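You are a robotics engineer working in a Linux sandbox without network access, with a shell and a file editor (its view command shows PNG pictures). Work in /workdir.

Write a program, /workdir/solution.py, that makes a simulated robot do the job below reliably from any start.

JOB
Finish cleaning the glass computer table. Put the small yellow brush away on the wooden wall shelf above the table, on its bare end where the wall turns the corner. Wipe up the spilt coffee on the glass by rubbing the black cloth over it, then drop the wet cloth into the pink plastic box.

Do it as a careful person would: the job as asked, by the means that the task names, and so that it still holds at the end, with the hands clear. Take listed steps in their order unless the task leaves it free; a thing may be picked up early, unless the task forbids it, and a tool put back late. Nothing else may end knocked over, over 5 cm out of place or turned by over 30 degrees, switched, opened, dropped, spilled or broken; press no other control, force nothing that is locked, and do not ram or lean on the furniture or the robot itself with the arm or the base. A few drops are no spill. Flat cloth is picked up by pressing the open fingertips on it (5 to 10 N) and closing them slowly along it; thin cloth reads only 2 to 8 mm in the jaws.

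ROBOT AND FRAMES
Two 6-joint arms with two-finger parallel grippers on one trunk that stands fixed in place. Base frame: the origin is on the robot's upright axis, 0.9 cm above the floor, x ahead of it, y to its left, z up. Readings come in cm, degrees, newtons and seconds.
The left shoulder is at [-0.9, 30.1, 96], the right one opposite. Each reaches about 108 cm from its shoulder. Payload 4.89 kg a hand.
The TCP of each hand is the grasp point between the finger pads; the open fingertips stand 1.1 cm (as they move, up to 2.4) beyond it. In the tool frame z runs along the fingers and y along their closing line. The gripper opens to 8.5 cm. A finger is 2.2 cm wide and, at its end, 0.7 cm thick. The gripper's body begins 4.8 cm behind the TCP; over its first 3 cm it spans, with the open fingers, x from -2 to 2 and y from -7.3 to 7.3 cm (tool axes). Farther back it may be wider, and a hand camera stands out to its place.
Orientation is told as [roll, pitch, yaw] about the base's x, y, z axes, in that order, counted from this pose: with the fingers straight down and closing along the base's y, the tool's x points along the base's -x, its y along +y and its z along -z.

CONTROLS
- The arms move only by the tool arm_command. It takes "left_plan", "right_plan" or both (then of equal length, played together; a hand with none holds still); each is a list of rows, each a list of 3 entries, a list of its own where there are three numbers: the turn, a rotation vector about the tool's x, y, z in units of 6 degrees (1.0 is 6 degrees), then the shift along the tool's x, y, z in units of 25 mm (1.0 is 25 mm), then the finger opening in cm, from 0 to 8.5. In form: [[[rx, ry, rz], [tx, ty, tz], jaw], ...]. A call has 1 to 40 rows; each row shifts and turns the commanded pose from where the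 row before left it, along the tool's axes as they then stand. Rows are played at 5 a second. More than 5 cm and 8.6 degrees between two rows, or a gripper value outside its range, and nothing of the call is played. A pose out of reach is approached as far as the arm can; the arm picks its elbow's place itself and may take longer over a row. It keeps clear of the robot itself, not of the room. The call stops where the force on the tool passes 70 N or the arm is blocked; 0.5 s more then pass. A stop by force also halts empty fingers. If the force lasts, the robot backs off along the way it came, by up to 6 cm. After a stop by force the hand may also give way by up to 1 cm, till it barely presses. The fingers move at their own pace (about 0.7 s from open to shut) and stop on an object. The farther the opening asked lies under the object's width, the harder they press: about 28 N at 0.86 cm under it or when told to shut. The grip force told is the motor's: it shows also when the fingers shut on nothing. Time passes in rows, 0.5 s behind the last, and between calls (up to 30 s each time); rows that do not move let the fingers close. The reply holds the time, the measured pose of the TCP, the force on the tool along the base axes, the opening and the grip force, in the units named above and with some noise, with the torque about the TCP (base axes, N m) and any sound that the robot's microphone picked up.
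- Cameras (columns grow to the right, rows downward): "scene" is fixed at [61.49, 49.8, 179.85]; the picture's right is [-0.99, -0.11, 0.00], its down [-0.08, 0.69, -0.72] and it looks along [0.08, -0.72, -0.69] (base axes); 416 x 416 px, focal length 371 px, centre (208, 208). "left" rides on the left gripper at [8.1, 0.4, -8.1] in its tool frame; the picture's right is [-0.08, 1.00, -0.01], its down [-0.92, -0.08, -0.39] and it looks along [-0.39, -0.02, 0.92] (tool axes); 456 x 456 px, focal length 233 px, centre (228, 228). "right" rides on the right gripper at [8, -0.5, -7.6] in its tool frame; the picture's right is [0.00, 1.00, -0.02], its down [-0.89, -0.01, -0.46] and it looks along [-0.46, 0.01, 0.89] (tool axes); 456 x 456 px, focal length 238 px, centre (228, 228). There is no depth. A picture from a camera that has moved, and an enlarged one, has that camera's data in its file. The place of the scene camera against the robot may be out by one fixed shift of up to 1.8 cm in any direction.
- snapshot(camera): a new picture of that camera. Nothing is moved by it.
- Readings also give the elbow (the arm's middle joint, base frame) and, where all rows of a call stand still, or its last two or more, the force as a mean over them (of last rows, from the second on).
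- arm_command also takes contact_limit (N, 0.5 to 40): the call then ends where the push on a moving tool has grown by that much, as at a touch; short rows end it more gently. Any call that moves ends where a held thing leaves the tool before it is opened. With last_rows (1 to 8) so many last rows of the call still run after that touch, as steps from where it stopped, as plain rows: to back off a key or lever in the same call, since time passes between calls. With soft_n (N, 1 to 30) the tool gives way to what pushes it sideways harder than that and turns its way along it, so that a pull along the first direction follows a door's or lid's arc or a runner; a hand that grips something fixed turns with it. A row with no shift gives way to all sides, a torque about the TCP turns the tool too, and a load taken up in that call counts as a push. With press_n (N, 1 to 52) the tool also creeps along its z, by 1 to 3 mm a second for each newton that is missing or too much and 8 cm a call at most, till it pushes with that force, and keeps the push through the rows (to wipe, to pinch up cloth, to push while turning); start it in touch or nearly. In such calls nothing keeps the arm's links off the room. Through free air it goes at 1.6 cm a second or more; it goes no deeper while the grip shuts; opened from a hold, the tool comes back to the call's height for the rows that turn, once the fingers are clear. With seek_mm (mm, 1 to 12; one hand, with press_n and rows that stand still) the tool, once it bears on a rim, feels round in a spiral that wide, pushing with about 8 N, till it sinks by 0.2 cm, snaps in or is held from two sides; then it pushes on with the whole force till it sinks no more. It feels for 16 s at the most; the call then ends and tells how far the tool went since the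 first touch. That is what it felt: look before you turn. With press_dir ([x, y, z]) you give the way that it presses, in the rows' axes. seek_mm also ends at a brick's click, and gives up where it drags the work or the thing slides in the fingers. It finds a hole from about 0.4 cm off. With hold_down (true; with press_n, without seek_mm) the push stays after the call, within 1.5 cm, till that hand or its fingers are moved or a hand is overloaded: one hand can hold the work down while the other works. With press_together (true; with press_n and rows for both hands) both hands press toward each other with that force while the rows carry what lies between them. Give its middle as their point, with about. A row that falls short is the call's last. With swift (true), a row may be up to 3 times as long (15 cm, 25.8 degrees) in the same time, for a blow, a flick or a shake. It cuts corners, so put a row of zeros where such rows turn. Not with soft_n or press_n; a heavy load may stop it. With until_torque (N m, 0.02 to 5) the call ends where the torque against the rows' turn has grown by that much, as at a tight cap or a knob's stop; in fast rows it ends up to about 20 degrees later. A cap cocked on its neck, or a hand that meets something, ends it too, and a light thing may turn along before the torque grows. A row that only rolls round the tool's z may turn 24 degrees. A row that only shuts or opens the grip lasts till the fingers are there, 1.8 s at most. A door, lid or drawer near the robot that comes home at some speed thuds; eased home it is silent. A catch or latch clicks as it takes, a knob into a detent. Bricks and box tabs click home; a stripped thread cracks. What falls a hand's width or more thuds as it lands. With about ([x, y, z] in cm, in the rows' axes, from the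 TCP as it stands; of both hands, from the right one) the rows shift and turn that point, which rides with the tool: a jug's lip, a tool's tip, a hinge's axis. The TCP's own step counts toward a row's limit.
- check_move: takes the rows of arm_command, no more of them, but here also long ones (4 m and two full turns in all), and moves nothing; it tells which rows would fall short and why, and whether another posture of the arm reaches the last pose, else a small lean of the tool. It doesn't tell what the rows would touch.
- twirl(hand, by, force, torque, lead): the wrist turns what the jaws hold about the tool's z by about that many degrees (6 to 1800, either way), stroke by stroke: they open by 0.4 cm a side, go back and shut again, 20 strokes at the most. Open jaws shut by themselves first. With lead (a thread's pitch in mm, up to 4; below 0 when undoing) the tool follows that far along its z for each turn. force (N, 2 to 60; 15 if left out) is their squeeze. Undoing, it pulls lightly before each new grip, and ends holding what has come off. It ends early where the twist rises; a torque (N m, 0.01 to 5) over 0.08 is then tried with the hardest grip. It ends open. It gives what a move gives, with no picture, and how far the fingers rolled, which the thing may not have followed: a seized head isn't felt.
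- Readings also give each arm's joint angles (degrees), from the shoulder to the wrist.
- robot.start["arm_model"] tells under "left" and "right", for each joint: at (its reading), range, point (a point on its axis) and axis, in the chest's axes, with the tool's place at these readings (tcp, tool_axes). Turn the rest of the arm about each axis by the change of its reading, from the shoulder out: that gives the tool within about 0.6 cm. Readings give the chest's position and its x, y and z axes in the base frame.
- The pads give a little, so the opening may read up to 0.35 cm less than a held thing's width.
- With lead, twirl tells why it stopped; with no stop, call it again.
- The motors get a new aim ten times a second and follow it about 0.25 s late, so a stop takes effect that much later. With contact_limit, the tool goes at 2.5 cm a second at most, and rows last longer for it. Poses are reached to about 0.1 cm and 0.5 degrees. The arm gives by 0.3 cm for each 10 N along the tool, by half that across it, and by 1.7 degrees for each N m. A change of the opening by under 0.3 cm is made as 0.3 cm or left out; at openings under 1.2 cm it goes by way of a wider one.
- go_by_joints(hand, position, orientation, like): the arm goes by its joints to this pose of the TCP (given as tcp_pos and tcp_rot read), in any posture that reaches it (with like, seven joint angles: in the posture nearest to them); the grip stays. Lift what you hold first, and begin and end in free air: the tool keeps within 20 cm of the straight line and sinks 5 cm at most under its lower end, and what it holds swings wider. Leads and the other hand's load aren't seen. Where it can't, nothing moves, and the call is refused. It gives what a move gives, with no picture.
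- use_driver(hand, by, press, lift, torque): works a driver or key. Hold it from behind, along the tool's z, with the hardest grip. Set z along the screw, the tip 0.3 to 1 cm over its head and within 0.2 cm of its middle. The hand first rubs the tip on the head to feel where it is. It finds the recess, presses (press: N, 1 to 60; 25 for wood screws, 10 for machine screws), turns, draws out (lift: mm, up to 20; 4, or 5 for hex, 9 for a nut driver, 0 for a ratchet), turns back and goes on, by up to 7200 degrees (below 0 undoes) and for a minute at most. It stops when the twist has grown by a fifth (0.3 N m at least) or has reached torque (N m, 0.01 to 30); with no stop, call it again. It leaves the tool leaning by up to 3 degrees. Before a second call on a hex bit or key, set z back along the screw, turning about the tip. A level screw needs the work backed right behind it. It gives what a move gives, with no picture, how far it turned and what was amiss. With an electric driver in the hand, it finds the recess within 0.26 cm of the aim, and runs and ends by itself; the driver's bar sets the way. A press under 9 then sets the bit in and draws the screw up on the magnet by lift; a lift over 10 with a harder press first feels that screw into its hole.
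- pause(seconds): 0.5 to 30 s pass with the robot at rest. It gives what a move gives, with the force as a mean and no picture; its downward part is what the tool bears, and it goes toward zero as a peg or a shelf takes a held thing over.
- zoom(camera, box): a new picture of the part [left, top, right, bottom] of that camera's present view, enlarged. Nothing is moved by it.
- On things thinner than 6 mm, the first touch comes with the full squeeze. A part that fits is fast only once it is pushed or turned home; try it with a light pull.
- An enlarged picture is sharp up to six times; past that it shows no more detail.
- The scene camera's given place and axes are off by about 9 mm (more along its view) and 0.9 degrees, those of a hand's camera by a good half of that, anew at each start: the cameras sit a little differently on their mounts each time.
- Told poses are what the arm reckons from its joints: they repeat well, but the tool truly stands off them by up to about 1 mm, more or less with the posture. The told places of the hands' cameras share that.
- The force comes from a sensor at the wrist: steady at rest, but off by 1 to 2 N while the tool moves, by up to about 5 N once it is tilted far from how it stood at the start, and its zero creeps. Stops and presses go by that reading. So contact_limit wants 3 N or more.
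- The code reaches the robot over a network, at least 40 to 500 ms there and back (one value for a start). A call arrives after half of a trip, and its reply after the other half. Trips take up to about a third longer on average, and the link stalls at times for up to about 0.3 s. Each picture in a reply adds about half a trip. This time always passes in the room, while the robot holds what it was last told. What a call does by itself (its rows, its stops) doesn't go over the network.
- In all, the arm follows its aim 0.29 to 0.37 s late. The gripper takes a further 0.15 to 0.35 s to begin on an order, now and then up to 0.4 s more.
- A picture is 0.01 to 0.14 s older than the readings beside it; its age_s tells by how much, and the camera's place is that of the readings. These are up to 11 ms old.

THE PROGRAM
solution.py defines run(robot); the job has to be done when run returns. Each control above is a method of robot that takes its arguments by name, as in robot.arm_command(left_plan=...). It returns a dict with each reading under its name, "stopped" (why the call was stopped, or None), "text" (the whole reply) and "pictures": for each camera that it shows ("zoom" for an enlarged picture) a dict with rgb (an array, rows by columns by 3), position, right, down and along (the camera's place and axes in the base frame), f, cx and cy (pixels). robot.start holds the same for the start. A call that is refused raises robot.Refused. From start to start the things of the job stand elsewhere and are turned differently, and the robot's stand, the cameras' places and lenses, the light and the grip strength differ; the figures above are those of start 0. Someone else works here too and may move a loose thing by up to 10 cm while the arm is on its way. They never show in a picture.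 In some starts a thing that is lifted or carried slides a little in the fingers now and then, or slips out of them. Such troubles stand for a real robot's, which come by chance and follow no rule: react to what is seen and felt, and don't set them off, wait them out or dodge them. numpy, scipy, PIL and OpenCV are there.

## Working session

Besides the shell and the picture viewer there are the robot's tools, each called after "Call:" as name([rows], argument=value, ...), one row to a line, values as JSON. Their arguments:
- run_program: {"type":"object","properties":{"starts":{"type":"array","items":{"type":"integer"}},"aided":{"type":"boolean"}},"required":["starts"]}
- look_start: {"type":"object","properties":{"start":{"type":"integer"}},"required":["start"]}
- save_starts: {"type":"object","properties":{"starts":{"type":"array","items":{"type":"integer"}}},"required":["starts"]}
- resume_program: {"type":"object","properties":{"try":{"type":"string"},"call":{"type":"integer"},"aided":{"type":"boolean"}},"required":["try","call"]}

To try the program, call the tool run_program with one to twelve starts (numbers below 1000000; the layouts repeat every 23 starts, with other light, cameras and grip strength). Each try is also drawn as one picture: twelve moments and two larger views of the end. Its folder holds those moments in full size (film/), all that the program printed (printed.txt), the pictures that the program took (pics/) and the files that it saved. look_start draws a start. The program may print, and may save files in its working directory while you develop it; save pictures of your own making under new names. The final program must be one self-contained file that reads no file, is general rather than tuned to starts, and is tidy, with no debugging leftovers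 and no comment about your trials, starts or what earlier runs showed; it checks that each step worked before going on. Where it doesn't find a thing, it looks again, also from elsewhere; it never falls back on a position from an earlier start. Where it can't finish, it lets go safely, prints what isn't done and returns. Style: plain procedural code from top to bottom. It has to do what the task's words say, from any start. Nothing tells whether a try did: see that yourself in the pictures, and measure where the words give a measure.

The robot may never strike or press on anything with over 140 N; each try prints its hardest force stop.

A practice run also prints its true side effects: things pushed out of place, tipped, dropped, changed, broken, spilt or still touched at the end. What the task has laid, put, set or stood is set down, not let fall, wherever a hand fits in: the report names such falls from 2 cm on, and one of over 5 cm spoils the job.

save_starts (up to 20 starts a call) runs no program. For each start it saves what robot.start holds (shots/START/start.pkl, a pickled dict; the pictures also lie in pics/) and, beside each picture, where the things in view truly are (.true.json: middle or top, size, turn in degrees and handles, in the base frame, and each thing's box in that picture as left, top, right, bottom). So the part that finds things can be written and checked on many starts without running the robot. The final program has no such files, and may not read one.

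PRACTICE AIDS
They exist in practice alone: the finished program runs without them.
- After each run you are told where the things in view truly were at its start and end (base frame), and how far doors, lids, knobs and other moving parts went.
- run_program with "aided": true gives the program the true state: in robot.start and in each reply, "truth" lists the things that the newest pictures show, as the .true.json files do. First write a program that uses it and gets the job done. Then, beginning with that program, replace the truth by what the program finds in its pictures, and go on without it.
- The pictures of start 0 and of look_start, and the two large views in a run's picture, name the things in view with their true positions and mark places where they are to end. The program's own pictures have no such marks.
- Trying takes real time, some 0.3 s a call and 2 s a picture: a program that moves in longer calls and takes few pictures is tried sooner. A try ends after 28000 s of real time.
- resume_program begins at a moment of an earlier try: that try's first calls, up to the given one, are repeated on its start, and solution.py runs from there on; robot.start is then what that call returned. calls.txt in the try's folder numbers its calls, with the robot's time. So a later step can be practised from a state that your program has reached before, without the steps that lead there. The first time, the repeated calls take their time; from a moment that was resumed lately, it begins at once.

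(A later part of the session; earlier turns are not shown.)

Call:
run_program(starts=[123,129,1,3,6,9,12,17,20], aided=true)

```text
start 123: the program ran to its end; ended at 256 s after 112 calls; force stops 0; side effects: none; picture: runs/015_start123/film.png
truly, at the start (base frame, cm): small yellow brush middle [72.4, 16.6, 75.3], turned 129.0 degrees; wooden wall shelf top [72.0, -35.0, 115.7], turned 180.0 degrees; black cleaning cloth middle [79.7, 1.3, 74.7], its own corners [[86.3, 8.8, 74.9], [71.9, 7.6, 74.7], [72.5, -5.7, 74.9], [85.9, -6.4, 74.7]], 100% lying open; pink plastic box middle [101.2, 19.9, 80.4], turned -90.0 degrees
truly, at the end (base frame, cm): small yellow brush middle [71.3, -31.3, 116.4], turned -46.0 degrees; wooden wall shelf top [72.0, -35.0, 115.7], turned 180.0 degrees; black cleaning cloth middle [99.5, 18.9, 75.9], its own corners [[102.1, 17.6, 75.1], [97.2, 18.3, 75.1], [98.7, 17.5, 75.1], [103.9, 18.0, 75.1]], 25% lying open; pink plastic box middle [101.2, 19.9, 80.4], turned -90.0 degrees; orange bristles middle [76.1, -37.5, 116.5], turned to -0.1 degrees (shut 0.0, open 75.0)
truly, parts that move: orange bristles turns from 0 (shut) to 75 (open) degrees: -0.4 at the start, -0.4 to -0.4 on the way, -0.4 at the end; orange bristles turns from 0 (shut) to 75 (open) degrees: -0.3 at the start, -0.3 to -0.3 on the way, -0.3 at the end; orange bristles turns from 0 (shut) to 75 (open) degrees: -0.3 at the start, -0.3 to -0.3 on the way, -0.3 at the end; orange bristles turns from 0 (shut) to 75 (open) degrees: -0.1 at the start, -0.1 to -0.1 on the way, -0.1 at the end; orange bristles turns from 0 (shut) to 75 (open) degrees: -0.1 at the start, -0.1 to -0.1 on the way, -0.1 at the end; right mouse button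 turns from 0 (shut) to 2 (open) degrees: -0 at the start, -0 to -0 on the way, -0 at the end; left mouse button turns from 0 (shut) to 2 (open) degrees: -0 at the start, -0 to -0 on the way, -0 at the end; number pad enter key slides from 0 (shut) to 2 (open) mm: -0 at the start, -0 to -0 on the way, -0 at the end
{'brush': 0.65, 'stroke': 0.6, 'box': [-3.0, 8.0], 'find_brush': [-5.0, 7.0]}
6 OFFSET find_brush [-5.0, 7.0]
6 plan [8.7, 45.8] [inf, 6.9]
17 re-aim [71.4, 18.0, 73.7, 128.7]
31 grip 1.14 0.22 1.23 0.2
41 INJECT brush [10.6, 9.4, 47.1]
41 carried False None 0.0
44 plan [9.1, 13.3] [inf, 7.6, 7.5]
62 grip -0.13 -0.04 1.23 0.0
66 carried True None 1.23
70 laid -0.0
78 plan [12.9, 34.1] [inf, 2.3]
98 grip 0.13 0.19 1.23 0.8
103 carried True None 1.23
107 laid 0.89
115 on shelf right [13.4, -10.1, 116.0]
129 cloth [0.9, -0.2] 194
144 pinch 0.2
161 INJECT stroke [21.2, 12.0, 3.6]
161 sweep stopped None
164 holds 0.0 0.0
164 rub lS c2 74.4 [17, 6]
177 cloth [1.2, -0.2] 55
188 pinch 0.29
228 rub lS c2 0.0 
235 box [101.5, 18.4, 74.8, -1.5] [4.0, -9.0, -3.0]
238 box [101.0, 20.4, 74.8, 1.5] [-0.5, 2.0, 3.0]
246 drop 25.0 8.65 None
250 inbox left [22]

start 129: the program ran to its end; ended at 219 s after 107 calls; force stops 0; side effects: none; picture: runs/015_start129/film.png
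truly, at the start (base frame, cm): small yellow brush middle [67.0, 1.3, 75.5], turned -81.0 degrees; wooden wall shelf top [70.3, -51.6, 116.0], turned 176.0 degrees; black cleaning cloth middle [80.4, -15.9, 74.9], its own corners [[87.6, -8.9, 75.1], [73.0, -9.1, 75.0], [72.8, -22.4, 75.1], [86.1, -24.0, 74.9]], 100% lying open; pink plastic box middle [102.1, 1.5, 80.0], turned -94.0 degrees
truly, at the end (base frame, cm): small yellow brush middle [69.4, -47.1, 116.6], turned 131.0 degrees; wooden wall shelf top [70.3, -51.6, 116.0], turned 176.0 degrees; black cleaning cloth middle [102.0, 2.4, 76.3], its own corners [[103.6, 0.0, 75.3], [97.7, 0.7, 75.3], [101.3, -1.2, 76.3], [107.4, 2.5, 75.5]], 28% lying open; pink plastic box middle [102.1, 1.5, 80.0], turned -94.0 degrees; orange bristles middle [63.8, -41.6, 116.8], turned to -0.3 degrees (shut 0.0, open 75.0); orange bristles middle [64.1, -41.2, 116.9], turned to -0.4 degrees (shut 0.0, open 75.0); orange bristles middle [63.7, -41.9, 116.7], turned to -0.1 degrees (shut 0.0, open 75.0); orange bristles middle [64.6, -40.9, 116.9], turned to -0.4 degrees (shut 0.0, open 75.0)
truly, parts that move: orange bristles turns from 0 (shut) to 75 (open) degrees: -0.4 at the start, -0.4 to -0.4 on the way, -0.4 at the end; orange bristles turns from 0 (shut) to 75 (open) degrees: -0.3 at the start, -0.3 to -0.3 on the way, -0.3 at the end; orange bristles turns from 0 (shut) to 75 (open) degrees: -0.3 at the start, -0.3 to -0.3 on the way, -0.3 at the end; orange bristles turns from 0 (shut) to 75 (open) degrees: -0.1 at the start, -0.1 to -0.1 on the way, -0.1 at the end; orange bristles turns from 0 (shut) to 75 (open) degrees: -0.1 at the start, -0.1 to -0.1 on the way, -0.1 at the end; right mouse button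 turns from 0 (shut) to 2 (open) degrees: -0 at the start, -0 to -0 on the way, -0 at the end; left mouse button turns from 0 (shut) to 2 (open) degrees: -0 at the start, -0 to -0 on the way, -0 at the end; orange bristles turns from 0 (shut) to 75 (open) degrees: -0.2 at the start, -0.2 to -0.2 on the way, -0.2 at the end
{'brush': 0.35, 'aside': 0.6, 'box': [-2.0, 9.0], 'find_cloth': [8.0, -4.0]}
5 plan [7.0, 39.6] [inf, 2.0]
23 grip -0.69 0.15 1.24 -0.4
29 INJECT brush [12.6, 30.0, 24.3]
29 carried False None 0.0
33 plan [10.2, 31.5] [inf, 1.4]
49 grip -0.0 0.15 1.24 -0.6
55 carried True None 1.24
58 laid 0.63
65 on shelf right [14.2, -8.9, 116.2]
68 OFFSET find_cloth [8.0, -4.0]
83 cloth [-7.2, 4.6] 191
85 cloth [-0.1, 0.1] 192
98 pinch 0.24
135 INJECT aside [15.9, 23.7, 10.8]
135 holds 0.14 0.0
135 rub rS c4 73.6 [18, 16]
147 cloth [1.0, 0.8] 62
159 pinch 0.43
194 rub rS c4 0.0 
200 box [103.1, 1.8, 75.1, 362.9] [1.5, -9.0, 7.0]
203 box [103.6, 1.3, 75.1, 358.9] [0.5, -0.5, -4.0]
210 drop 50.0 10.62 None
214 inbox right [32]

start 1: the program ran to its end; ended at 218 s after 123 calls; force stops 0; side effects: none; picture: runs/015_start1/film.png
truly, at the start (base frame, cm): small yellow brush middle [64.6, 18.5, 75.4], turned -60.0 degrees; wooden wall shelf top [75.6, -32.8, 115.9], turned -175.0 degrees; black cleaning cloth middle [79.8, 4.1, 74.9], its own corners [[85.8, 12.1, 75.0], [71.5, 9.6, 74.9], [73.4, -3.6, 75.1], [86.7, -3.0, 74.9]], 100% lying open; pink plastic box middle [98.6, 24.7, 79.9], turned -85.0 degrees
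truly, at the end (base frame, cm): small yellow brush middle [74.7, -34.4, 116.5], turned 125.0 degrees; wooden wall shelf top [75.6, -32.8, 115.9], turned -175.0 degrees; black cleaning cloth middle [96.2, 24.8, 76.4], its own corners [[93.3, 24.3, 75.2], [92.7, 28.6, 75.2], [96.0, 22.2, 77.1], [94.6, 24.4, 75.8]], 21% lying open; pink plastic box middle [98.6, 24.7, 79.9], turned -85.0 degrees; orange bristles middle [69.6, -28.6, 116.8], turned to -0.2 degrees (shut 0.0, open 75.0); orange bristles middle [69.6, -28.7, 116.6], turned to 0.1 degrees (shut 0.0, open 75.0); orange bristles middle [69.8, -28.3, 116.9], turned to -0.4 degrees (shut 0.0, open 75.0); orange bristles middle [70.2, -27.9, 116.8], turned to -0.4 degrees (shut 0.0, open 75.0)
truly, parts that move: orange bristles turns from 0 (shut) to 75 (open) degrees: -0.4 at the start, -0.4 to -0.4 on the way, -0.4 at the end; orange bristles turns from 0 (shut) to 75 (open) degrees: -0.3 at the start, -0.3 to -0.3 on the way, -0.3 at the end; orange bristles turns from 0 (shut) to 75 (open) degrees: -0.3 at the start, -0.3 to -0.3 on the way, -0.3 at the end; orange bristles turns from 0 (shut) to 75 (open) degrees: -0.1 at the start, -0.1 to -0.1 on the way, -0.1 at the end; orange bristles turns from 0 (shut) to 75 (open) degrees: -0.1 at the start, -0.1 to -0.1 on the way, -0.1 at the end; right mouse button turns from 0 (shut) to 2 (open) degrees: -0 at the start, -0 to -0 on the way, -0 at the end; left mouse button turns from 0 (shut) to 2 (open) degrees: -0 at the start, -0 to -0 on the way, -0 at the end; orange bristles turns from 0 (shut) to 75 (open) degrees: 0.1 at the start, 0.1 to 0.1 on the way, 0.1 at the end
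{'brush': 0.35, 'aside': 0.6, 'tobox': 0.48, 'find_cloth': [-9.0, 1.0]}
4 plan [8.9, 38.9] [inf, 2.6]
20 grip 0.09 0.23 1.24 0.3
27 INJECT brush [10.3, 27.2, 22.7]
27 carried False None 0.0
30 plan [10.4, 24.5] [inf, 3.1]
44 grip 0.01 0.41 1.24 -1.1
51 carried True None 1.24
55 laid -0.09
62 on shelf right [15.6, -14.7, 116.0]
64 OFFSET find_cloth [-9.0, 1.0]
73 cloth [9.3, -0.1] 177
75 cloth [0.1, -0.1] 183
84 pinch 0.2
120 INJECT aside [15.0, 22.5, 11.1]
120 holds 0.0 0.0
120 rub lS c2 104.3 [21, 12]
130 cloth [0.8, -0.1] 35
138 pinch 0.44
172 rub lS c2 0.0 
172 holds 0.62 0.44
178 INJECT tobox [30.0, 24.9, 21.0]
178 holds 0.67 0.0
178 inbox left []
182 inbox scene []
182 holds 0.29 0.0
188 cloth [0.5, -0.1] 33
198 pinch 0.48
199 holds 0.62 0.48
203 box [98.1, 24.2, 74.9, 7.8] [-0.5, -1.0, 3.0]
209 drop 15.0 7.93 None
214 inbox left [24]

start 3: the program ran to its end; ended at 225 s after 123 calls; force stops 0; side effects: none; picture: runs/015_start3/film.png
truly, at the start (base frame, cm): small yellow brush middle [63.7, 17.8, 75.8], turned 15.0 degrees; wooden wall shelf top [72.3, -36.8, 116.2], turned -177.0 degrees; black cleaning cloth middle [77.7, 0.0, 75.2], its own corners [[83.9, 7.9, 75.4], [69.5, 5.7, 75.2], [71.0, -7.4, 75.4], [84.3, -7.3, 75.2]], 100% lying open; pink plastic box middle [97.0, 20.1, 80.3], turned -87.0 degrees
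truly, at the end (base frame, cm): small yellow brush middle [70.7, -33.4, 116.9], turned -41.0 degrees; wooden wall shelf top [72.3, -36.8, 116.2], turned -177.0 degrees; black cleaning cloth middle [94.2, 19.4, 76.5], its own corners [[95.8, 18.4, 75.6], [92.6, 17.1, 75.6], [94.2, 17.3, 75.6], [99.9, 19.9, 75.6]], 23% lying open; pink plastic box middle [97.0, 20.1, 80.3], turned -87.0 degrees; orange bristles middle [76.0, -39.0, 117.0], turned to -0.1 degrees (shut 0.0, open 75.0)
truly, parts that move: orange bristles turns from 0 (shut) to 75 (open) degrees: -0.3 at the start, -0.3 to -0.3 on the way, -0.3 at the end; orange bristles turns from 0 (shut) to 75 (open) degrees: -0.4 at the start, -0.4 to -0.4 on the way, -0.4 at the end; orange bristles turns from 0 (shut) to 75 (open) degrees: -0.3 at the start, -0.3 to -0.3 on the way, -0.3 at the end; orange bristles turns from 0 (shut) to 75 (open) degrees: -0.1 at the start, -0.1 to -0.1 on the way, -0.1 at the end; orange bristles turns from 0 (shut) to 75 (open) degrees: -0.1 at the start, -0.1 to -0.1 on the way, -0.1 at the end; left mouse button turns from 0 (shut) to 2 (open) degrees: -0 at the start, -0 to -0 on the way, -0 at the end; right mouse button turns from 0 (shut) to 2 (open) degrees: -0 at the start, -0 to -0 on the way, -0 at the end; orange bristles turns from 0 (shut) to 75 (open) degrees: -0.1 at the start, -0.1 to -0.1 on the way, -0.1 at the end
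{'brush': 0.35, 'aside': 0.6, 'tobox': 0.65, 'find_cloth': [0.0, -9.0]}
5 plan [10.7, 42.3] [inf, 1.7]
20 grip 1.25 0.1 1.22 -0.5
26 INJECT brush [14.6, 29.6, 26.8]
26 carried False None 0.0
29 plan [12.7, 30.1] [inf, 1.6]
44 grip -0.02 0.13 1.22 -0.6
49 carried True None 1.22
52 laid 1.03
60 on shelf right [14.0, -10.3, 116.4]
62 OFFSET find_cloth [0.0, -9.0]
70 cloth [-0.7, 8.8] 185
72 cloth [0.0, -0.1] 191
85 pinch 0.22
122 INJECT aside [17.2, 20.3, 10.8]
122 holds 0.05 0.0
122 rub lS c2 113.1 [19, 10]
131 cloth [1.2, -0.3] 40
144 pinch 0.32
178 rub lS c2 0.0 
185 INJECT tobox [32.5, 28.3, 21.2]
185 holds 0.1 0.0
185 inbox left []
190 inbox scene []
190 holds 0.19 0.0
196 cloth [0.2, 0.1] 30
204 pinch 0.29
210 box [96.5, 19.8, 75.3, 3.8] [0.0, 0.0, 1.0]
216 drop 15.0 8.24 None
220 inbox left [20]

start 6: the program ran to its end; ended at 213 s after 107 calls; force stops 0; side effects: none; picture: runs/015_start6/film.png
truly, at the start (base frame, cm): small yellow brush middle [70.9, 21.1, 75.4], turned -126.0 degrees; wooden wall shelf top [77.4, -30.5, 115.9], turned -175.0 degrees; black cleaning cloth middle [81.7, 6.4, 74.8], its own corners [[87.6, 14.4, 75.0], [73.3, 11.8, 74.8], [75.2, -1.3, 75.0], [88.5, -0.7, 74.8]], 100% lying open; pink plastic box middle [100.3, 27.0, 80.3], turned -85.0 degrees
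truly, at the end (base frame, cm): small yellow brush middle [76.4, -26.2, 116.5], turned 140.0 degrees; wooden wall shelf top [77.4, -30.5, 115.9], turned -175.0 degrees; black cleaning cloth middle [98.0, 27.5, 76.1], its own corners [[98.5, 27.8, 75.4], [92.3, 26.1, 75.2], [92.5, 26.8, 75.3], [101.2, 28.0, 75.2]], 30% lying open; pink plastic box middle [100.3, 27.0, 80.3], turned -85.0 degrees; orange bristles middle [70.0, -21.9, 116.6], turned to -0.1 degrees (shut 0.0, open 75.0); orange bristles middle [70.1, -21.6, 116.8], turned to -0.3 degrees (shut 0.0, open 75.0); orange bristles middle [70.4, -21.1, 116.8], turned to -0.4 degrees (shut 0.0, open 75.0)
truly, parts that move: orange bristles turns from 0 (shut) to 75 (open) degrees: -0.3 at the start, -0.3 to -0.3 on the way, -0.3 at the end; orange bristles turns from 0 (shut) to 75 (open) degrees: -0.4 at the start, -0.4 to -0.4 on the way, -0.4 at the end; orange bristles turns from 0 (shut) to 75 (open) degrees: -0.3 at the start, -0.3 to -0.3 on the way, -0.3 at the end; orange bristles turns from 0 (shut) to 75 (open) degrees: -0.1 at the start, -0.1 to -0.1 on the way, -0.1 at the end; right mouse button turns from 0 (shut) to 2 (open) degrees: -0 at the start, -0 to -0 on the way, -0 at the end; left mouse button turns from 0 (shut) to 2 (open) degrees: -0 at the start, -0 to -0 on the way, -0 at the end; number pad enter key slides from 0 (shut) to 2 (open) mm: -0 at the start, -0 to -0 on the way, -0 at the end; orange bristles turns from 0 (shut) to 75 (open) degrees: -0.1 at the start, -0.1 to -0.1 on the way, -0.1 at the end
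{'brush': 0.2, 'aside': 0.6, 'box': [-1.0, -9.0], 'find_brush': [-1.0, -9.0]}
5 OFFSET find_brush [-1.0, -9.0]
5 plan [12.8, 30.4] [inf, 4.8]
13 re-aim [71.2, 20.9, 73.2, 53.2]
25 grip 1.65 0.26 1.24 0.1
30 INJECT brush [12.2, 35.7, 13.7]
30 carried False None 0.0
35 plan [10.2, 36.2] [inf, 2.0]
51 grip 0.02 0.22 1.24 0.4
57 carried True None 1.24
60 laid 1.77
67 on shelf right [12.6, -10.5, 116.8]
80 cloth [-0.3, -0.5] 201
89 pinch 0.21
91 holds 0.43 0.21
127 INJECT aside [16.0, 20.4, 11.0]
127 holds 0.1 0.0
127 rub lS c2 113.5 [18, 9]
138 cloth [1.4, -0.4] 67
151 pinch 0.28
187 rub lS c2 0.0 
192 box [99.5, 28.1, 74.8, -3.3] [-1.0, 10.0, -11.0]
195 box [100.0, 27.6, 74.8, 13.7] [0.5, -0.5, 17.0]
203 drop 20.0 8.63 None
208 inbox left [26]

start 9: the program ran to its end; ended at 186 s after 124 calls; force stops 0; side effects: none; picture: runs/015_start9/film.png
truly, at the start (base frame, cm): small yellow brush middle [82.4, 13.5, 75.9], turned 174.0 degrees; wooden wall shelf top [74.3, -39.9, 116.4], turned -179.0 degrees; black cleaning cloth middle [80.9, -3.3, 75.4], its own corners [[87.4, 4.3, 75.5], [72.9, 2.7, 75.4], [74.0, -10.5, 75.6], [87.3, -10.8, 75.4]], 100% lying open; pink plastic box middle [100.9, 16.1, 80.5], turned -89.0 degrees
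truly, at the end (base frame, cm): wooden wall shelf top [74.3, -39.9, 116.4], turned -179.0 degrees; black cleaning cloth middle [99.0, 16.3, 76.8], its own corners [[101.7, 20.6, 75.7], [98.1, 20.0, 75.7], [97.3, 15.9, 75.7], [101.3, 15.5, 75.7]], 29% lying open; pink plastic box middle [100.9, 16.1, 80.5], turned -89.0 degrees
truly, parts that move: orange bristles turns from 0 (shut) to 75 (open) degrees: -0.4 at the start, -0.4 to -0.4 on the way, -0.4 at the end; orange bristles turns from 0 (shut) to 75 (open) degrees: -0.3 at the start, -0.3 to -0.3 on the way, -0.3 at the end; orange bristles turns from 0 (shut) to 75 (open) degrees: -0.3 at the start, -0.3 to -0.3 on the way, -0.3 at the end; orange bristles turns from 0 (shut) to 75 (open) degrees: -0.1 at the start, -0.1 to -0.1 on the way, -0.1 at the end; orange bristles turns from 0 (shut) to 75 (open) degrees: -0.1 at the start, -0.1 to -0.1 on the way, -0.1 at the end; right mouse button turns from 0 (shut) to 2 (open) degrees: -0 at the start, -0 to -0 on the way, -0 at the end; left mouse button turns from 0 (shut) to 2 (open) degrees: -0 at the start, -0 to -0 on the way, -0 at the end; number pad enter key slides from 0 (shut) to 2 (open) mm: -0 at the start, -0 to -0 on the way, -0 at the end
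{'brush': 0.5, 'stroke': 0.6, 'tobox': 0.69, 'find_cloth': [-7.0, 6.0]}
5 plan [24.7, 38.9] [inf, 2.0]
20 grip -0.32 0.25 1.22 -0.4
26 INJECT brush [13.6, 21.8, 37.3]
26 carried False None 0.0
Not done: the brush was not seen on the bare end of the shelf.
42 OFFSET find_cloth [-7.0, 6.0]
51 cloth [7.0, -5.4] 174
53 cloth [0.2, -0.2] 179
61 pinch 0.22
75 INJECT stroke [22.1, 10.9, 3.6]
75 sweep stopped None
78 holds 0.05 0.0
78 rub lS c3 65.0 [18, 7]
88 cloth [-0.0, 0.1] 71
96 pinch 0.29
129 rub lS c3 0.0 
136 INJECT tobox [32.4, 28.3, 20.9]
136 holds 0.1 0.0
136 inbox left []
140 inbox scene []
140 holds 0.29 0.0
154 cloth [-0.1, 0.3] 27
166 pinch 0.61
171 box [101.4, 16.1, 75.5, 6.9] [1.0, -0.5, 5.0]
178 drop 25.0 7.87 None
182 inbox left [29]

start 12: the program ran to its end; ended at 197 s after 130 calls; force stops 0; side effects: none; picture: runs/015_start12/film.png
truly, at the start (base frame, cm): small yellow brush middle [74.6, 14.2, 76.2], turned -109.0 degrees; wooden wall shelf top [69.4, -40.2, 116.7], turned 177.0 degrees; black cleaning cloth middle [79.0, -4.3, 75.7], its own corners [[86.0, 2.8, 75.8], [71.5, 2.3, 75.7], [71.5, -10.9, 75.9], [84.7, -12.3, 75.7]], 100% lying open; pink plastic box middle [101.4, 13.1, 81.5], turned -93.0 degrees
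truly, at the end (base frame, cm): small yellow brush middle [68.2, -35.9, 117.3], turned 131.0 degrees; wooden wall shelf top [69.4, -40.2, 116.7], turned 177.0 degrees; black cleaning cloth middle [93.5, 4.5, 76.3], its own corners [[91.7, 6.3, 75.7], [91.1, 5.2, 75.7], [90.7, 5.9, 75.7], [95.0, 4.6, 75.7]], 28% lying open; pink plastic box middle [101.4, 13.1, 81.5], turned -93.0 degrees; orange bristles middle [62.8, -30.3, 117.6], turned to -0.3 degrees (shut 0.0, open 75.0); orange bristles middle [62.6, -30.6, 117.4], turned to -0.1 degrees (shut 0.0, open 75.0); orange bristles middle [63.1, -29.9, 117.7], turned to -0.4 degrees (shut 0.0, open 75.0)
truly, parts that move: orange bristles turns from 0 (shut) to 75 (open) degrees: -0.3 at the start, -0.4 to -0.3 on the way, -0.4 at the end; orange bristles turns from 0 (shut) to 75 (open) degrees: -0.4 at the start, -0.4 to -0.4 on the way, -0.4 at the end; orange bristles turns from 0 (shut) to 75 (open) degrees: -0.3 at the start, -0.3 to -0.3 on the way, -0.3 at the end; orange bristles turns from 0 (shut) to 75 (open) degrees: -0.1 at the start, -0.1 to -0.1 on the way, -0.1 at the end; right mouse button turns from 0 (shut) to 2 (open) degrees: -0 at the start, -0 to -0 on the way, -0 at the end; left mouse button turns from 0 (shut) to 2 (open) degrees: -0 at the start, -0 to -0 on the way, -0 at the end; number pad enter key slides from 0 (shut) to 2 (open) mm: -0 at the start, -0 to -0 on the way, -0 at the end; number pad point key slides from 0 (shut) to 2 (open) mm: -0 at the start, -0 to -0 on the way, -0 at the end
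{'brush': 0.95, 'aside': 0.6, 'tobox': 0.84, 'find_brush': [8.0, 5.0]}
5 OFFSET find_brush [8.0, 5.0]
5 plan [24.9, 46.1] [inf, 10.2, 13.0]
12 re-aim [75.0, 13.6, 76.9, 71.3]
24 grip -1.16 0.16 1.23 1.0
33 INJECT brush [13.1, -4.8, 48.4]
33 carried False None 0.0
48 on shelf right [12.9, -5.4, 117.3]
48 plan [12.9, -5.4] [inf, 2.4]
62 grip -0.45 0.25 1.23 -0.7
64 carried True None 1.23
68 laid -0.36
75 on shelf right [13.9, -8.7, 116.9]
86 cloth [-0.9, 0.7] 214
95 pinch 0.2
131 INJECT aside [17.6, 23.9, 12.2]
131 holds 0.0 0.0
131 rub lS c3 89.3 [18, 11]
141 cloth [-0.0, 0.7] 54
150 pinch 0.4
184 rub lS c3 0.0 
191 INJECT tobox [37.7, 35.5, 22.3]
191 holds 0.0 0.0
191 inbox left []
195 inbox scene []
195 holds 0.19 0.0
Not done: the cloth was not seen in the box.

start 17: the program ran to its end; ended at 222 s after 124 calls; force stops 0; side effects: none; picture: runs/015_start17/film.png
truly, at the start (base frame, cm): small yellow brush middle [70.6, 13.4, 76.4], turned -67.0 degrees; wooden wall shelf top [81.2, -27.4, 116.8], turned -176.0 degrees; black cleaning cloth middle [86.3, 9.4, 75.8], its own corners [[92.4, 17.3, 76.0], [78.1, 15.1, 75.8], [79.7, 1.9, 76.0], [93.0, 2.1, 75.8]], 100% lying open; pink plastic box middle [105.5, 29.6, 81.0], turned -86.0 degrees
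truly, at the end (base frame, cm): small yellow brush middle [79.6, -23.3, 117.5], turned -42.0 degrees; wooden wall shelf top [81.2, -27.4, 116.8], turned -176.0 degrees; black cleaning cloth middle [101.3, 19.2, 76.4], its own corners [[104.4, 17.8, 76.0], [98.7, 15.5, 77.5], [99.0, 15.4, 77.6], [97.3, 21.5, 75.8]], 27% lying open; pink plastic box middle [105.5, 29.6, 81.0], turned -86.0 degrees
truly, parts that move: orange bristles turns from 0 (shut) to 75 (open) degrees: -0.3 at the start, -0.3 to -0.3 on the way, -0.3 at the end; orange bristles turns from 0 (shut) to 75 (open) degrees: -0.4 at the start, -0.4 to -0.4 on the way, -0.4 at the end; orange bristles turns from 0 (shut) to 75 (open) degrees: -0.3 at the start, -0.3 to -0.3 on the way, -0.3 at the end; orange bristles turns from 0 (shut) to 75 (open) degrees: -0.1 at the start, -0.1 to -0.1 on the way, -0.1 at the end; left mouse button turns from 0 (shut) to 2 (open) degrees: -0 at the start, -0 to -0 on the way, -0 at the end; right mouse button turns from 0 (shut) to 2 (open) degrees: -0 at the start, -0 to -0 on the way, -0 at the end; orange bristles turns from 0 (shut) to 75 (open) degrees: -0.1 at the start, -0.1 to -0.1 on the way, -0.1 at the end; orange bristles turns from 0 (shut) to 75 (open) degrees: -0.2 at the start, -0.2 to -0.2 on the way, -0.2 at the end
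{'brush': 0.95, 'aside': 0.6, 'tobox': 0.86, 'find_cloth': [3.0, -8.0]}
9 plan [6.0, 29.4] [inf, 4.3]
27 grip 0.7 0.27 1.26 0.2
35 INJECT brush [10.3, -8.3, 46.1]
35 carried False None 0.0
55 on shelf right [14.2, -7.1, 114.9]
55 plan [14.2, -7.1] [inf, 4.7]
60 re-aim [78.3, -25.8, 114.9, 139.0]
71 grip 2.02 0.34 1.26 -0.4
73 carried True None 1.26
76 laid 2.03
83 on shelf right [14.8, -8.5, 116.9]
86 OFFSET find_cloth [3.0, -8.0]
97 cloth [-3.5, 7.8] 181
99 cloth [-0.0, -0.0] 180
109 pinch 0.18
147 INJECT aside [14.9, 23.1, 11.1]
147 holds 0.0 0.0
147 rub lS c2 90.0 [20, 12]
158 cloth [0.1, 0.2] 23
170 pinch 0.44
207 rub lS c2 0.0 
216 INJECT tobox [38.5, 37.2, 21.3]
216 holds 0.14 0.0
216 inbox left []
221 inbox scene [4]

start 20: the program ran to its end; ended at 181 s after 99 calls; force stops 0; side effects: none; picture: runs/015_start20/film.png
truly, at the start (base frame, cm): small yellow brush middle [75.1, 13.4, 76.5], turned -57.0 degrees; wooden wall shelf top [71.0, -38.4, 117.0], turned -178.0 degrees; black cleaning cloth middle [77.3, -1.8, 75.9], its own corners [[83.7, 5.9, 76.1], [69.3, 4.2, 75.9], [70.4, -9.1, 76.1], [83.8, -9.3, 75.9]], 100% lying open; pink plastic box middle [97.1, 17.8, 81.3], turned -88.0 degrees
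truly, at the end (base frame, cm): small yellow brush middle [70.7, -39.5, 117.6], turned -43.0 degrees; wooden wall shelf top [71.0, -38.4, 117.0], turned -178.0 degrees; black cleaning cloth middle [95.8, 17.6, 77.0], its own corners [[99.1, 19.5, 76.3], [91.5, 16.3, 76.3], [93.0, 19.3, 76.3], [101.6, 17.3, 76.3]], 23% lying open; pink plastic box middle [97.1, 17.8, 81.3], turned -88.0 degrees; orange bristles middle [75.7, -45.4, 117.7], turned to -0.1 degrees (shut 0.0, open 75.0); orange bristles middle [76.1, -45.2, 117.8], turned to -0.3 degrees (shut 0.0, open 75.0)
truly, parts that move: orange bristles turns from 0 (shut) to 75 (open) degrees: -0.3 at the start, -0.3 to -0.3 on the way, -0.3 at the end; orange bristles turns from 0 (shut) to 75 (open) degrees: -0.4 at the start, -0.4 to -0.3 on the way, -0.3 at the end; orange bristles turns from 0 (shut) to 75 (open) degrees: -0.3 at the start, -0.3 to -0.3 on the way, -0.3 at the end; orange bristles turns from 0 (shut) to 75 (open) degrees: -0.1 at the start, -0.1 to -0.1 on the way, -0.1 at the end; right mouse button turns from 0 (shut) to 2 (open) degrees: -0 at the start, -0 to -0 on the way, -0 at the end; left mouse button turns from 0 (shut) to 2 (open) degrees: -0 at the start, -0 to -0 on the way, -0 at the end; number pad enter key slides from 0 (shut) to 2 (open) mm: -0 at the start, -0 to -0 on the way, -0 at the end; number pad point key slides from 0 (shut) to 2 (open) mm: -0 at the start, -0 to -0 on the way, -0 at the end
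{'brush': 0.65, 'stroke': 0.6, 'box': [2.0, 9.0], 'find_brush': [9.0, 0.0]}
4 OFFSET find_brush [9.0, 0.0]
4 plan [29.1, 37.8] [inf, inf, 21.1]
11 re-aim [75.1, 13.6, 76.5, 121.9]
23 grip -0.46 0.18 1.22 -0.5
29 INJECT brush [19.0, 17.4, 9.7]
29 carried False None 0.0
34 plan [18.5, 15.9] [inf, 7.6, 8.8]
48 grip 0.09 0.49 1.22 0.4
54 carried True None 1.22
58 laid 0.27
64 on shelf right [14.6, -14.6, 117.1]
74 cloth [-0.3, 0.7] 194
92 pinch 0.2
106 INJECT stroke [22.5, 11.7, 3.8]
106 sweep stopped None
108 holds 0.0 0.0
108 rub lS c2 75.4 [19, 7]
118 cloth [0.1, 1.3] 73
126 pinch 0.24
160 rub lS c2 0.0 
164 box [97.2, 17.2, 76.1, 5.0] [-2.0, -9.5, 3.0]
166 box [97.2, 17.7, 76.1, -0.0] [0.0, 0.5, -5.0]
172 drop 20.0 8.29 None
176 inbox left [20]
```

```bash
cd /workdir && ls && cat build.sh && wc -l src/*.py && cat src/a_core.py src/b_plan.py
```

```text
amt.py
build.sh
e1.py
e2.py
e3.py
e4.py
e5.py
e6.py
e7.py
e8.py
ed.py
lib0.py
m1.txt
m2.txt
mk.sh
mock.py
mont.py
pics
runs
shots
solution.py
src
src_013
start0
t0.py
t1.py
t10.py
t11.py
t12.py
t13.py
t14.py
t15.py
t16.py
t17.py
t18.py
t19.py
t2.py
t20.py
t3.py
t4.py
t5.py
t6.py
t7.py
t8.py
t9.py
util.py
cd /workdir/src; cat a_core.py b_plan.py c_see.py d_table.py e_job.py > ../solution.py
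  152 src/a_core.py
  143 src/b_plan.py
  150 src/c_see.py
  225 src/d_table.py
  513 src/e_job.py
   45 src/x_inject.py
   16 src/x_survey.py
 1244 total
"""Put the brush on the shelf, wipe up the coffee, drop the cloth into the box.

Lengths are in cm and angles in degrees. A pose is six numbers: the place of the shut
fingertips, the lean of the fingers from straight down toward x and y, and the heading.
The room frame starts at the free front corner of the shelf, with x along the shelf and
y away from the wall; its z is that of the base frame.
"""
import itertools

import cv2
import numpy as np
from scipy.optimize import least_squares
from scipy.spatial.transform import Rotation as Rot

HANDS = ('left', 'right')
OTHER = {'left': 'right', 'right': 'left'}
UP = np.array([0.0, 0.0, 1.0])
DOWN = np.diag([-1.0, 1.0, -1.0])
STILL = [0.0, 0.0, 0.0]

# The robot's build.
SHOULDER = {'left': np.array([6.0, 42.0, 96.0]), 'right': np.array([6.0, -42.0, 96.0])}
INWARD = {'left': -1.0, 'right': 1.0}
UPPER_ARM, FOREARM, WRIST_SIDE, WRIST_LINK, HAND_LENGTH, TIP = 42.5, 39.2, 13.3, 10.0, 26.6, 2.4
LONGEST_REACH, SHORTEST_REACH, WIDEST_ROLL = 79.5, 22.0, 165.0

# Usual sizes of the things; the fits start from them.
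SHELF_SIZE = np.array([13.5, 27.5, 1.3])  # the last piece of the board
HANDLE = 12.0, 1.4  # of the brush
BOX_SIZE = np.array([19.0, 12.0, 11.0])
SQUARE = np.array(list(itertools.product((-1, 0, 1), (-1, 1))))
CUBE = np.array(list(itertools.product((-0.5, 0.5), (-0.5, 0.5), (0.0, 1.0))))
TUB = np.vstack([CUBE * cut * np.where(CUBE[:, 2:] > 0, 1, [0.9, 0.85, 1]) for cut in ([1, 0.8, 1], [0.87, 1, 1])])
LOAD_RADIUS = 9.0
CELL = 0.25  # of the top views of the table

BRUSH_JAW, CLOTH_JAW = 3.8, 5.0  # openings before the grip
WIPE_FORCE = 7.0  # newtons
WIPING_ROOM = np.array([14.0, 21.0])  # half the size of the part of the glass that is checked

S = {}  # all that is known in this run


# ---------------------------------------------------------------- geometry

def unit(v):
    return v / (np.linalg.norm(v, axis=-1, keepdims=True) + 1e-9)


def wrap(angle):
    return (angle + 180) % 360 - 180


def bearing(v):
    return np.degrees(np.arctan2(v[..., 1], v[..., 0]))


def heading(angle):
    a = np.radians(angle)
    return np.stack([np.cos(a), np.sin(a), 0 * a], -1)


def turn(angle):
    return np.column_stack([heading(angle), heading(angle + 90), UP])


def to_room(points):
    return (points - S['corner']) @ turn(S['yaw'])


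def from_room(points):
    return np.asarray(points, float) @ turn(S['yaw']).T + S['corner']


def raised(q, by):
    return q + [0, 0, by, 0, 0, 0]


def tool_axes(q):
    q = np.atleast_2d(q)
    lean = Rot.from_rotvec(np.radians(np.c_[q[:, 4], -q[:, 3], np.zeros(len(q))]))
    return (lean * Rot.from_rotvec(np.outer(np.radians(q[:, 5]), UP))).as_matrix() @ DOWN


def arm_heading(hand, wrist):
    """Heading of the upright plane in which the forearm lies."""
    v = wrist - SHOULDER[hand]
    side = np.minimum(WRIST_SIDE / np.linalg.norm(v[..., :2], axis=-1), 1)
    return bearing(v) - INWARD[hand] * np.degrees(np.arcsin(side))


def make_pose(hand, point, toward, lean, head):
    """The heading is counted within the wrist's range, so poses can be blended linearly."""
    plane = arm_heading(hand, point)
    return np.r_[point, lean * heading(toward)[:2], plane + wrap(head - plane)]


# ---------------------------------------------------------------- moving

def call(name, **args):
    reply = getattr(S['robot'], name)(**args)
    if 'left_tcp_pos' in reply:
        S['now'] = reply
    return reply


def pose(hand):
    axes = Rot.from_euler('xyz', S['now'][hand + '_tcp_rot'], degrees=True).as_matrix() @ DOWN
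    tip = np.array(S['now'][hand + '_tcp_pos']) + TIP * axes[:, 2]
    toward, lean = bearing(axes[:, 2]), np.degrees(np.arccos(np.clip(-axes[2, 2], -1, 1)))
    rest = tool_axes(make_pose(hand, tip, toward, lean, 0.0))[0].T @ axes
    return make_pose(hand, tip, toward, lean, -bearing(rest[:, 0]))


def plan_rows(hand, way, step):
    rows, a = [], pose(hand)
    for b in way:
        swing = np.linalg.norm(b[3:5] - a[3:5])
        shift = np.linalg.norm(b[:3] - a[:3]) + TIP * np.radians(swing)
        count = int(np.ceil(max(shift / step, (swing + abs(b[5] - a[5])) / 8.2, 1)))
        q = np.linspace(a, b, count + 1)
        axes = tool_axes(q)
        tcp = q[:, :3] - TIP * axes[:, :, 2]
        for i in range(count):
            spin = np.degrees(Rot.from_matrix(axes[i].T @ axes[i + 1]).as_rotvec())
            rows.append([(spin / 6).tolist(), ((tcp[i + 1] - tcp[i]) @ axes[i] / 2.5).tolist(), S['jaw'][hand]])
        a = b
    return rows


def move_hands(ways, step=4.5, **options):
    """Move one or both hands through poses; returns why it stopped early, or None."""
    plans = {hand: plan_rows(hand, way, step) for hand, way in ways.items()}
    count = max(len(rows) for rows in plans.values())
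    for hand, rows in plans.items():
        rows += [[STILL, STILL, S['jaw'][hand]]] * (count - len(rows))
    for i in range(0, count, 40):
        reply = call('arm_command', **{hand + '_plan': rows[i:i + 40] for hand, rows in plans.items()}, **options)
        if reply['stopped']:
            return reply['stopped']
    return None


def move(hand, way, step=4.5, **options):
    return move_hands({hand: way}, step, **options)


def set_jaw(hand, openings, **options):
    S['jaw'][hand] = openings[-1]
    call('arm_command', **{hand + '_plan': [[STILL, STILL, jaw] for jaw in openings]}, **options)


# ---------------------------------------------------------------- reach and clearance

def arm_shape(hand, q, jaw):
    """Balls that cover hand and arm at each pose, their radii, and the spare reach."""
    axes = tool_axes(q)
    wrist = q[:, :3] - HAND_LENGTH * axes[:, :, 2]
    normal = heading(arm_heading(hand, wrist) + 90)
    inward = INWARD[hand] * normal
    link = unit(np.cross(axes[:, :, 2], normal))
    knuckle = wrist - WRIST_LINK * link
    cuff = knuckle - WRIST_SIDE * inward
    span = np.linalg.norm(cuff - SHOULDER[hand], axis=1)
    line = unit(cuff - SHOULDER[hand])
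    bent = np.clip(span, 5, UPPER_ARM + FOREARM - 0.1)[:, None]
    part = (UPPER_ARM ** 2 - FOREARM ** 2 + bent ** 2) / (2 * bent)
    elbow = SHOULDER[hand] + part * line + np.sqrt(UPPER_ARM ** 2 - part ** 2) * np.cross(line, normal)
    roll = np.degrees(np.arccos(np.clip(-np.sum(axes[:, :, 0] * link, axis=1), -1, 1)))
    spare = np.min([LONGEST_REACH - span, span - SHORTEST_REACH, (WIDEST_ROLL - roll) / 5], axis=0)

    finger = [(jaw / 2 + 0.3, -1.2, 1.1), (jaw / 2 + 0.5, -3.6, 1.2), (jaw / 3 + 2.4, -7.0, 2.0), (5.0, -10.4, 2.0)]
    local = [(0, side * y, z, r) for y, z, r in finger for side in (-1, 1)]
    local += [(0, 0, z, 4.2) for z in (-12.5, -18, -23, -28.5)]
    local += [(*S['lens'][hand] + [0.5, 0, -1.5], 2.9)]
    local = np.array(local)
    balls = [q[:, :3] + axes @ point for point in local[:, :3]]
    balls += [wrist - 5 * link, knuckle - 1.5 * link, cuff + 6 * inward, cuff - 1.5 * inward]
    balls += [cuff + t * (elbow - cuff) for t in np.linspace(0, 0.8, 9)]
    radii = [*local[:, 3]] + [4.3] * 13
    balls += [elbow] + [elbow + 13.8 * inward + t * (SHOULDER[hand] - elbow) for t in (0, 0.2, 0.4, 0.6)]
    return np.stack(balls, 1), np.array(radii + [6.0] * 5), spare


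def distances(points):
    """Distances of points from the furniture, the box and the table top, in this order."""
    depth, shelf, box = S['depth'], S['shelf'], S['box']
    blocks = [([0, -depth, shelf - 2.5], [300, 0, shelf]),  # the shelf
              ([depth, -depth, shelf], [300, 3, shelf + 50]),  # what stands on it past the bare end
              ([-15, -300, 0], [300, -depth, 300])]  # the wall
    if 'spill' in S:
        far, side = to_room(S['spill']).max(0)[:2]
        blocks.append(([far + 5.5, -depth, S['table'] + 5], [300, side - 3, shelf + 10]))  # the monitor behind it
    p = to_room(points)
    furniture = np.min([np.linalg.norm(np.maximum(np.maximum(low - p, p - high), 0), axis=-1)
                        for low, high in blocks], axis=0)
    p = np.abs((points - box[:3]) @ turn(box[3])) - box[4:] * [0.5, 0.5, 1]
    wall = np.linalg.norm(np.maximum(p[..., :2], 0), axis=-1) - np.minimum(p[..., :2].max(-1), 0)
    return furniture, np.hypot(wall, np.maximum(p[..., 2], 0)), points[..., 2] - S['table']


def margins(hand, q, jaw):
    """Spare reach, and the gap to the nearest obstacle, for an array of poses."""
    balls, radii, spare = arm_shape(hand, q.reshape(-1, 6), jaw)
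    furniture, box, table = distances(balls)
    table = table + 1.5  # its height is known best
    table[:, :4] = np.inf  # the fingertips may touch the table and the shelf
    furniture[:, :4][balls[:, :4, 2] > S['shelf']] = np.inf
    gap = np.min([furniture, box, table], axis=0)
    other = pose(OTHER[hand])
    for back in (4, 14, 26):
        gap = np.minimum(gap, np.linalg.norm(balls - other[:3] + back * tool_axes(other)[0, :, 2], axis=-1) - 8)
    return spare.reshape(q.shape[:-1]), (gap - radii).min(1).reshape(q.shape[:-1])


def strain(hand, options, jaw):
    """A cost for each option, which is a list of poses; infinite if out of reach or not clear."""
    options = np.array(options)
    spare, gap = (m.min(1) for m in margins(hand, options, jaw))
    lean = np.linalg.norm(options[..., 3:5], axis=-1).max(1)
    roll = np.abs(options[:, 0, 5] - arm_heading(hand, options[:, 0, :3]))
    cost = (lean / 20) ** 2 + roll / 90 + 0.4 * np.maximum(1.5 - spare, 0) ** 2
    cost += 0.5 * np.maximum(5 - gap, 0) ** 2 + 6 * np.maximum(2.5 - gap, 0) ** 2
    return np.where((spare < 0) | (gap < 1.0) | (roll > WIDEST_ROLL), np.inf, cost)


def cheapest(options, costs):
    best = int(np.argmin(costs))
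    return (options[best] if np.isfinite(costs[best]) else None), costs[best]


def route(hand, start, goal, loaded):
    """The best way between two poses: straight, or across, up or down, and across again."""
    ways = [np.linspace(start, goal, 4)]
    for x, y, share in itertools.product(range(-20, 31, 10), range(-5, 46, 10), (0, 0.5, 1)):
        via = np.r_[from_room([x, y, 0]), start[3:] + share * (goal - start)[3:]]
        for first, second in ((start, goal), (start, start), (goal, goal)):
            ways.append([start, raised(via, first[2]), raised(via, second[2]), goal])
    ways = np.array(ways)
    q = np.linspace(ways[:, :3], ways[:, 1:], 10, axis=2)
    spare, gap = margins(hand, q, S['jaw'][hand])
    risk = 1 + np.maximum(6 - gap, 0) ** 2
    if loaded:  # keep the load clear, and over the table
        risk += 0.5 * np.maximum(LOAD_RADIUS + 2 - np.min(distances(q[..., :3]), axis=0), 0) ** 2
        p = to_room(q[..., :3])
        risk += 0.3 * np.maximum(S['edge'] + 15 - p[..., 0], 0)
        risk += 0.3 * np.maximum(p[..., 1] + 12 - to_room(S['box'][:3])[1], 0)
    legs = np.diff(ways, axis=1)
    lengths = np.maximum(np.linalg.norm(legs[..., :3], axis=-1), np.linalg.norm(legs[..., 3:], axis=-1) / 2)
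    cost = (risk.mean(2) * lengths).sum(1)
    for margin, least in ((gap, 1.5), (spare, -1.0)):
        cost[margin.min((1, 2)) < min(least, margin[0, 0, 0] - 0.2, margin[0, -1, -1] - 0.2)] = np.inf
    way = cheapest(ways, cost)[0]
    return None if way is None else list(way[1:])


def travel(hand, goal, loaded=False, then=()):
    """Rise from table or shelf, go to a pose by a clear way and then straight on; True if it got there."""
    start = pose(hand)
    if start[2] < S['table'] + 5 or distances(start[:3])[0] < 3:
        lifts = np.array([standoff(start, 6), standoff(start, 2), raised(start, 3)])
        spare, gap = margins(hand, lifts, S['jaw'][hand])
        start = lifts[np.argmax(np.minimum(gap, 3) + np.minimum(spare, 0))]
    way = route(hand, start, goal, loaded)
    if way is None:
        note('no route', start, goal)
        return False
    way = [start, *way, *then]
    return not move(hand, way) and np.linalg.norm(pose(hand)[:3] - way[-1][:3]) < 1.5


def standoff(q, back):
    """The pose a little above another and drawn back along the fingers."""
    return raised(q, 4) - np.r_[back * tool_axes(q)[0, :, 2], STILL]


def touch(hand, q, force):
    """Sink slowly through a pose, at most 3 cm past it; True if something was met."""
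    return bool(move(hand, [raised(q, -3)], step=0.3, contact_limit=force))


def gaze(hand, reach, height, target):
    """A pose with the wrist so far out and so high that shows the target beside the fingers."""
    wrist = SHOULDER[hand] * [1, 1, 0] + reach + UP * height
    v = target - wrist
    lean = np.clip(np.degrees(np.arctan2(np.hypot(v[0], v[1]), -v[2])) - 10, 0, 40)
    q = make_pose(hand, wrist, bearing(v), lean, bearing(v))
    return q + np.r_[HAND_LENGTH * tool_axes(q)[0, :, 2], STILL]


def go_home(hand):
    if np.linalg.norm(pose(hand) - S['home'][hand]) > 2:
        travel(hand, S['home'][hand])
```

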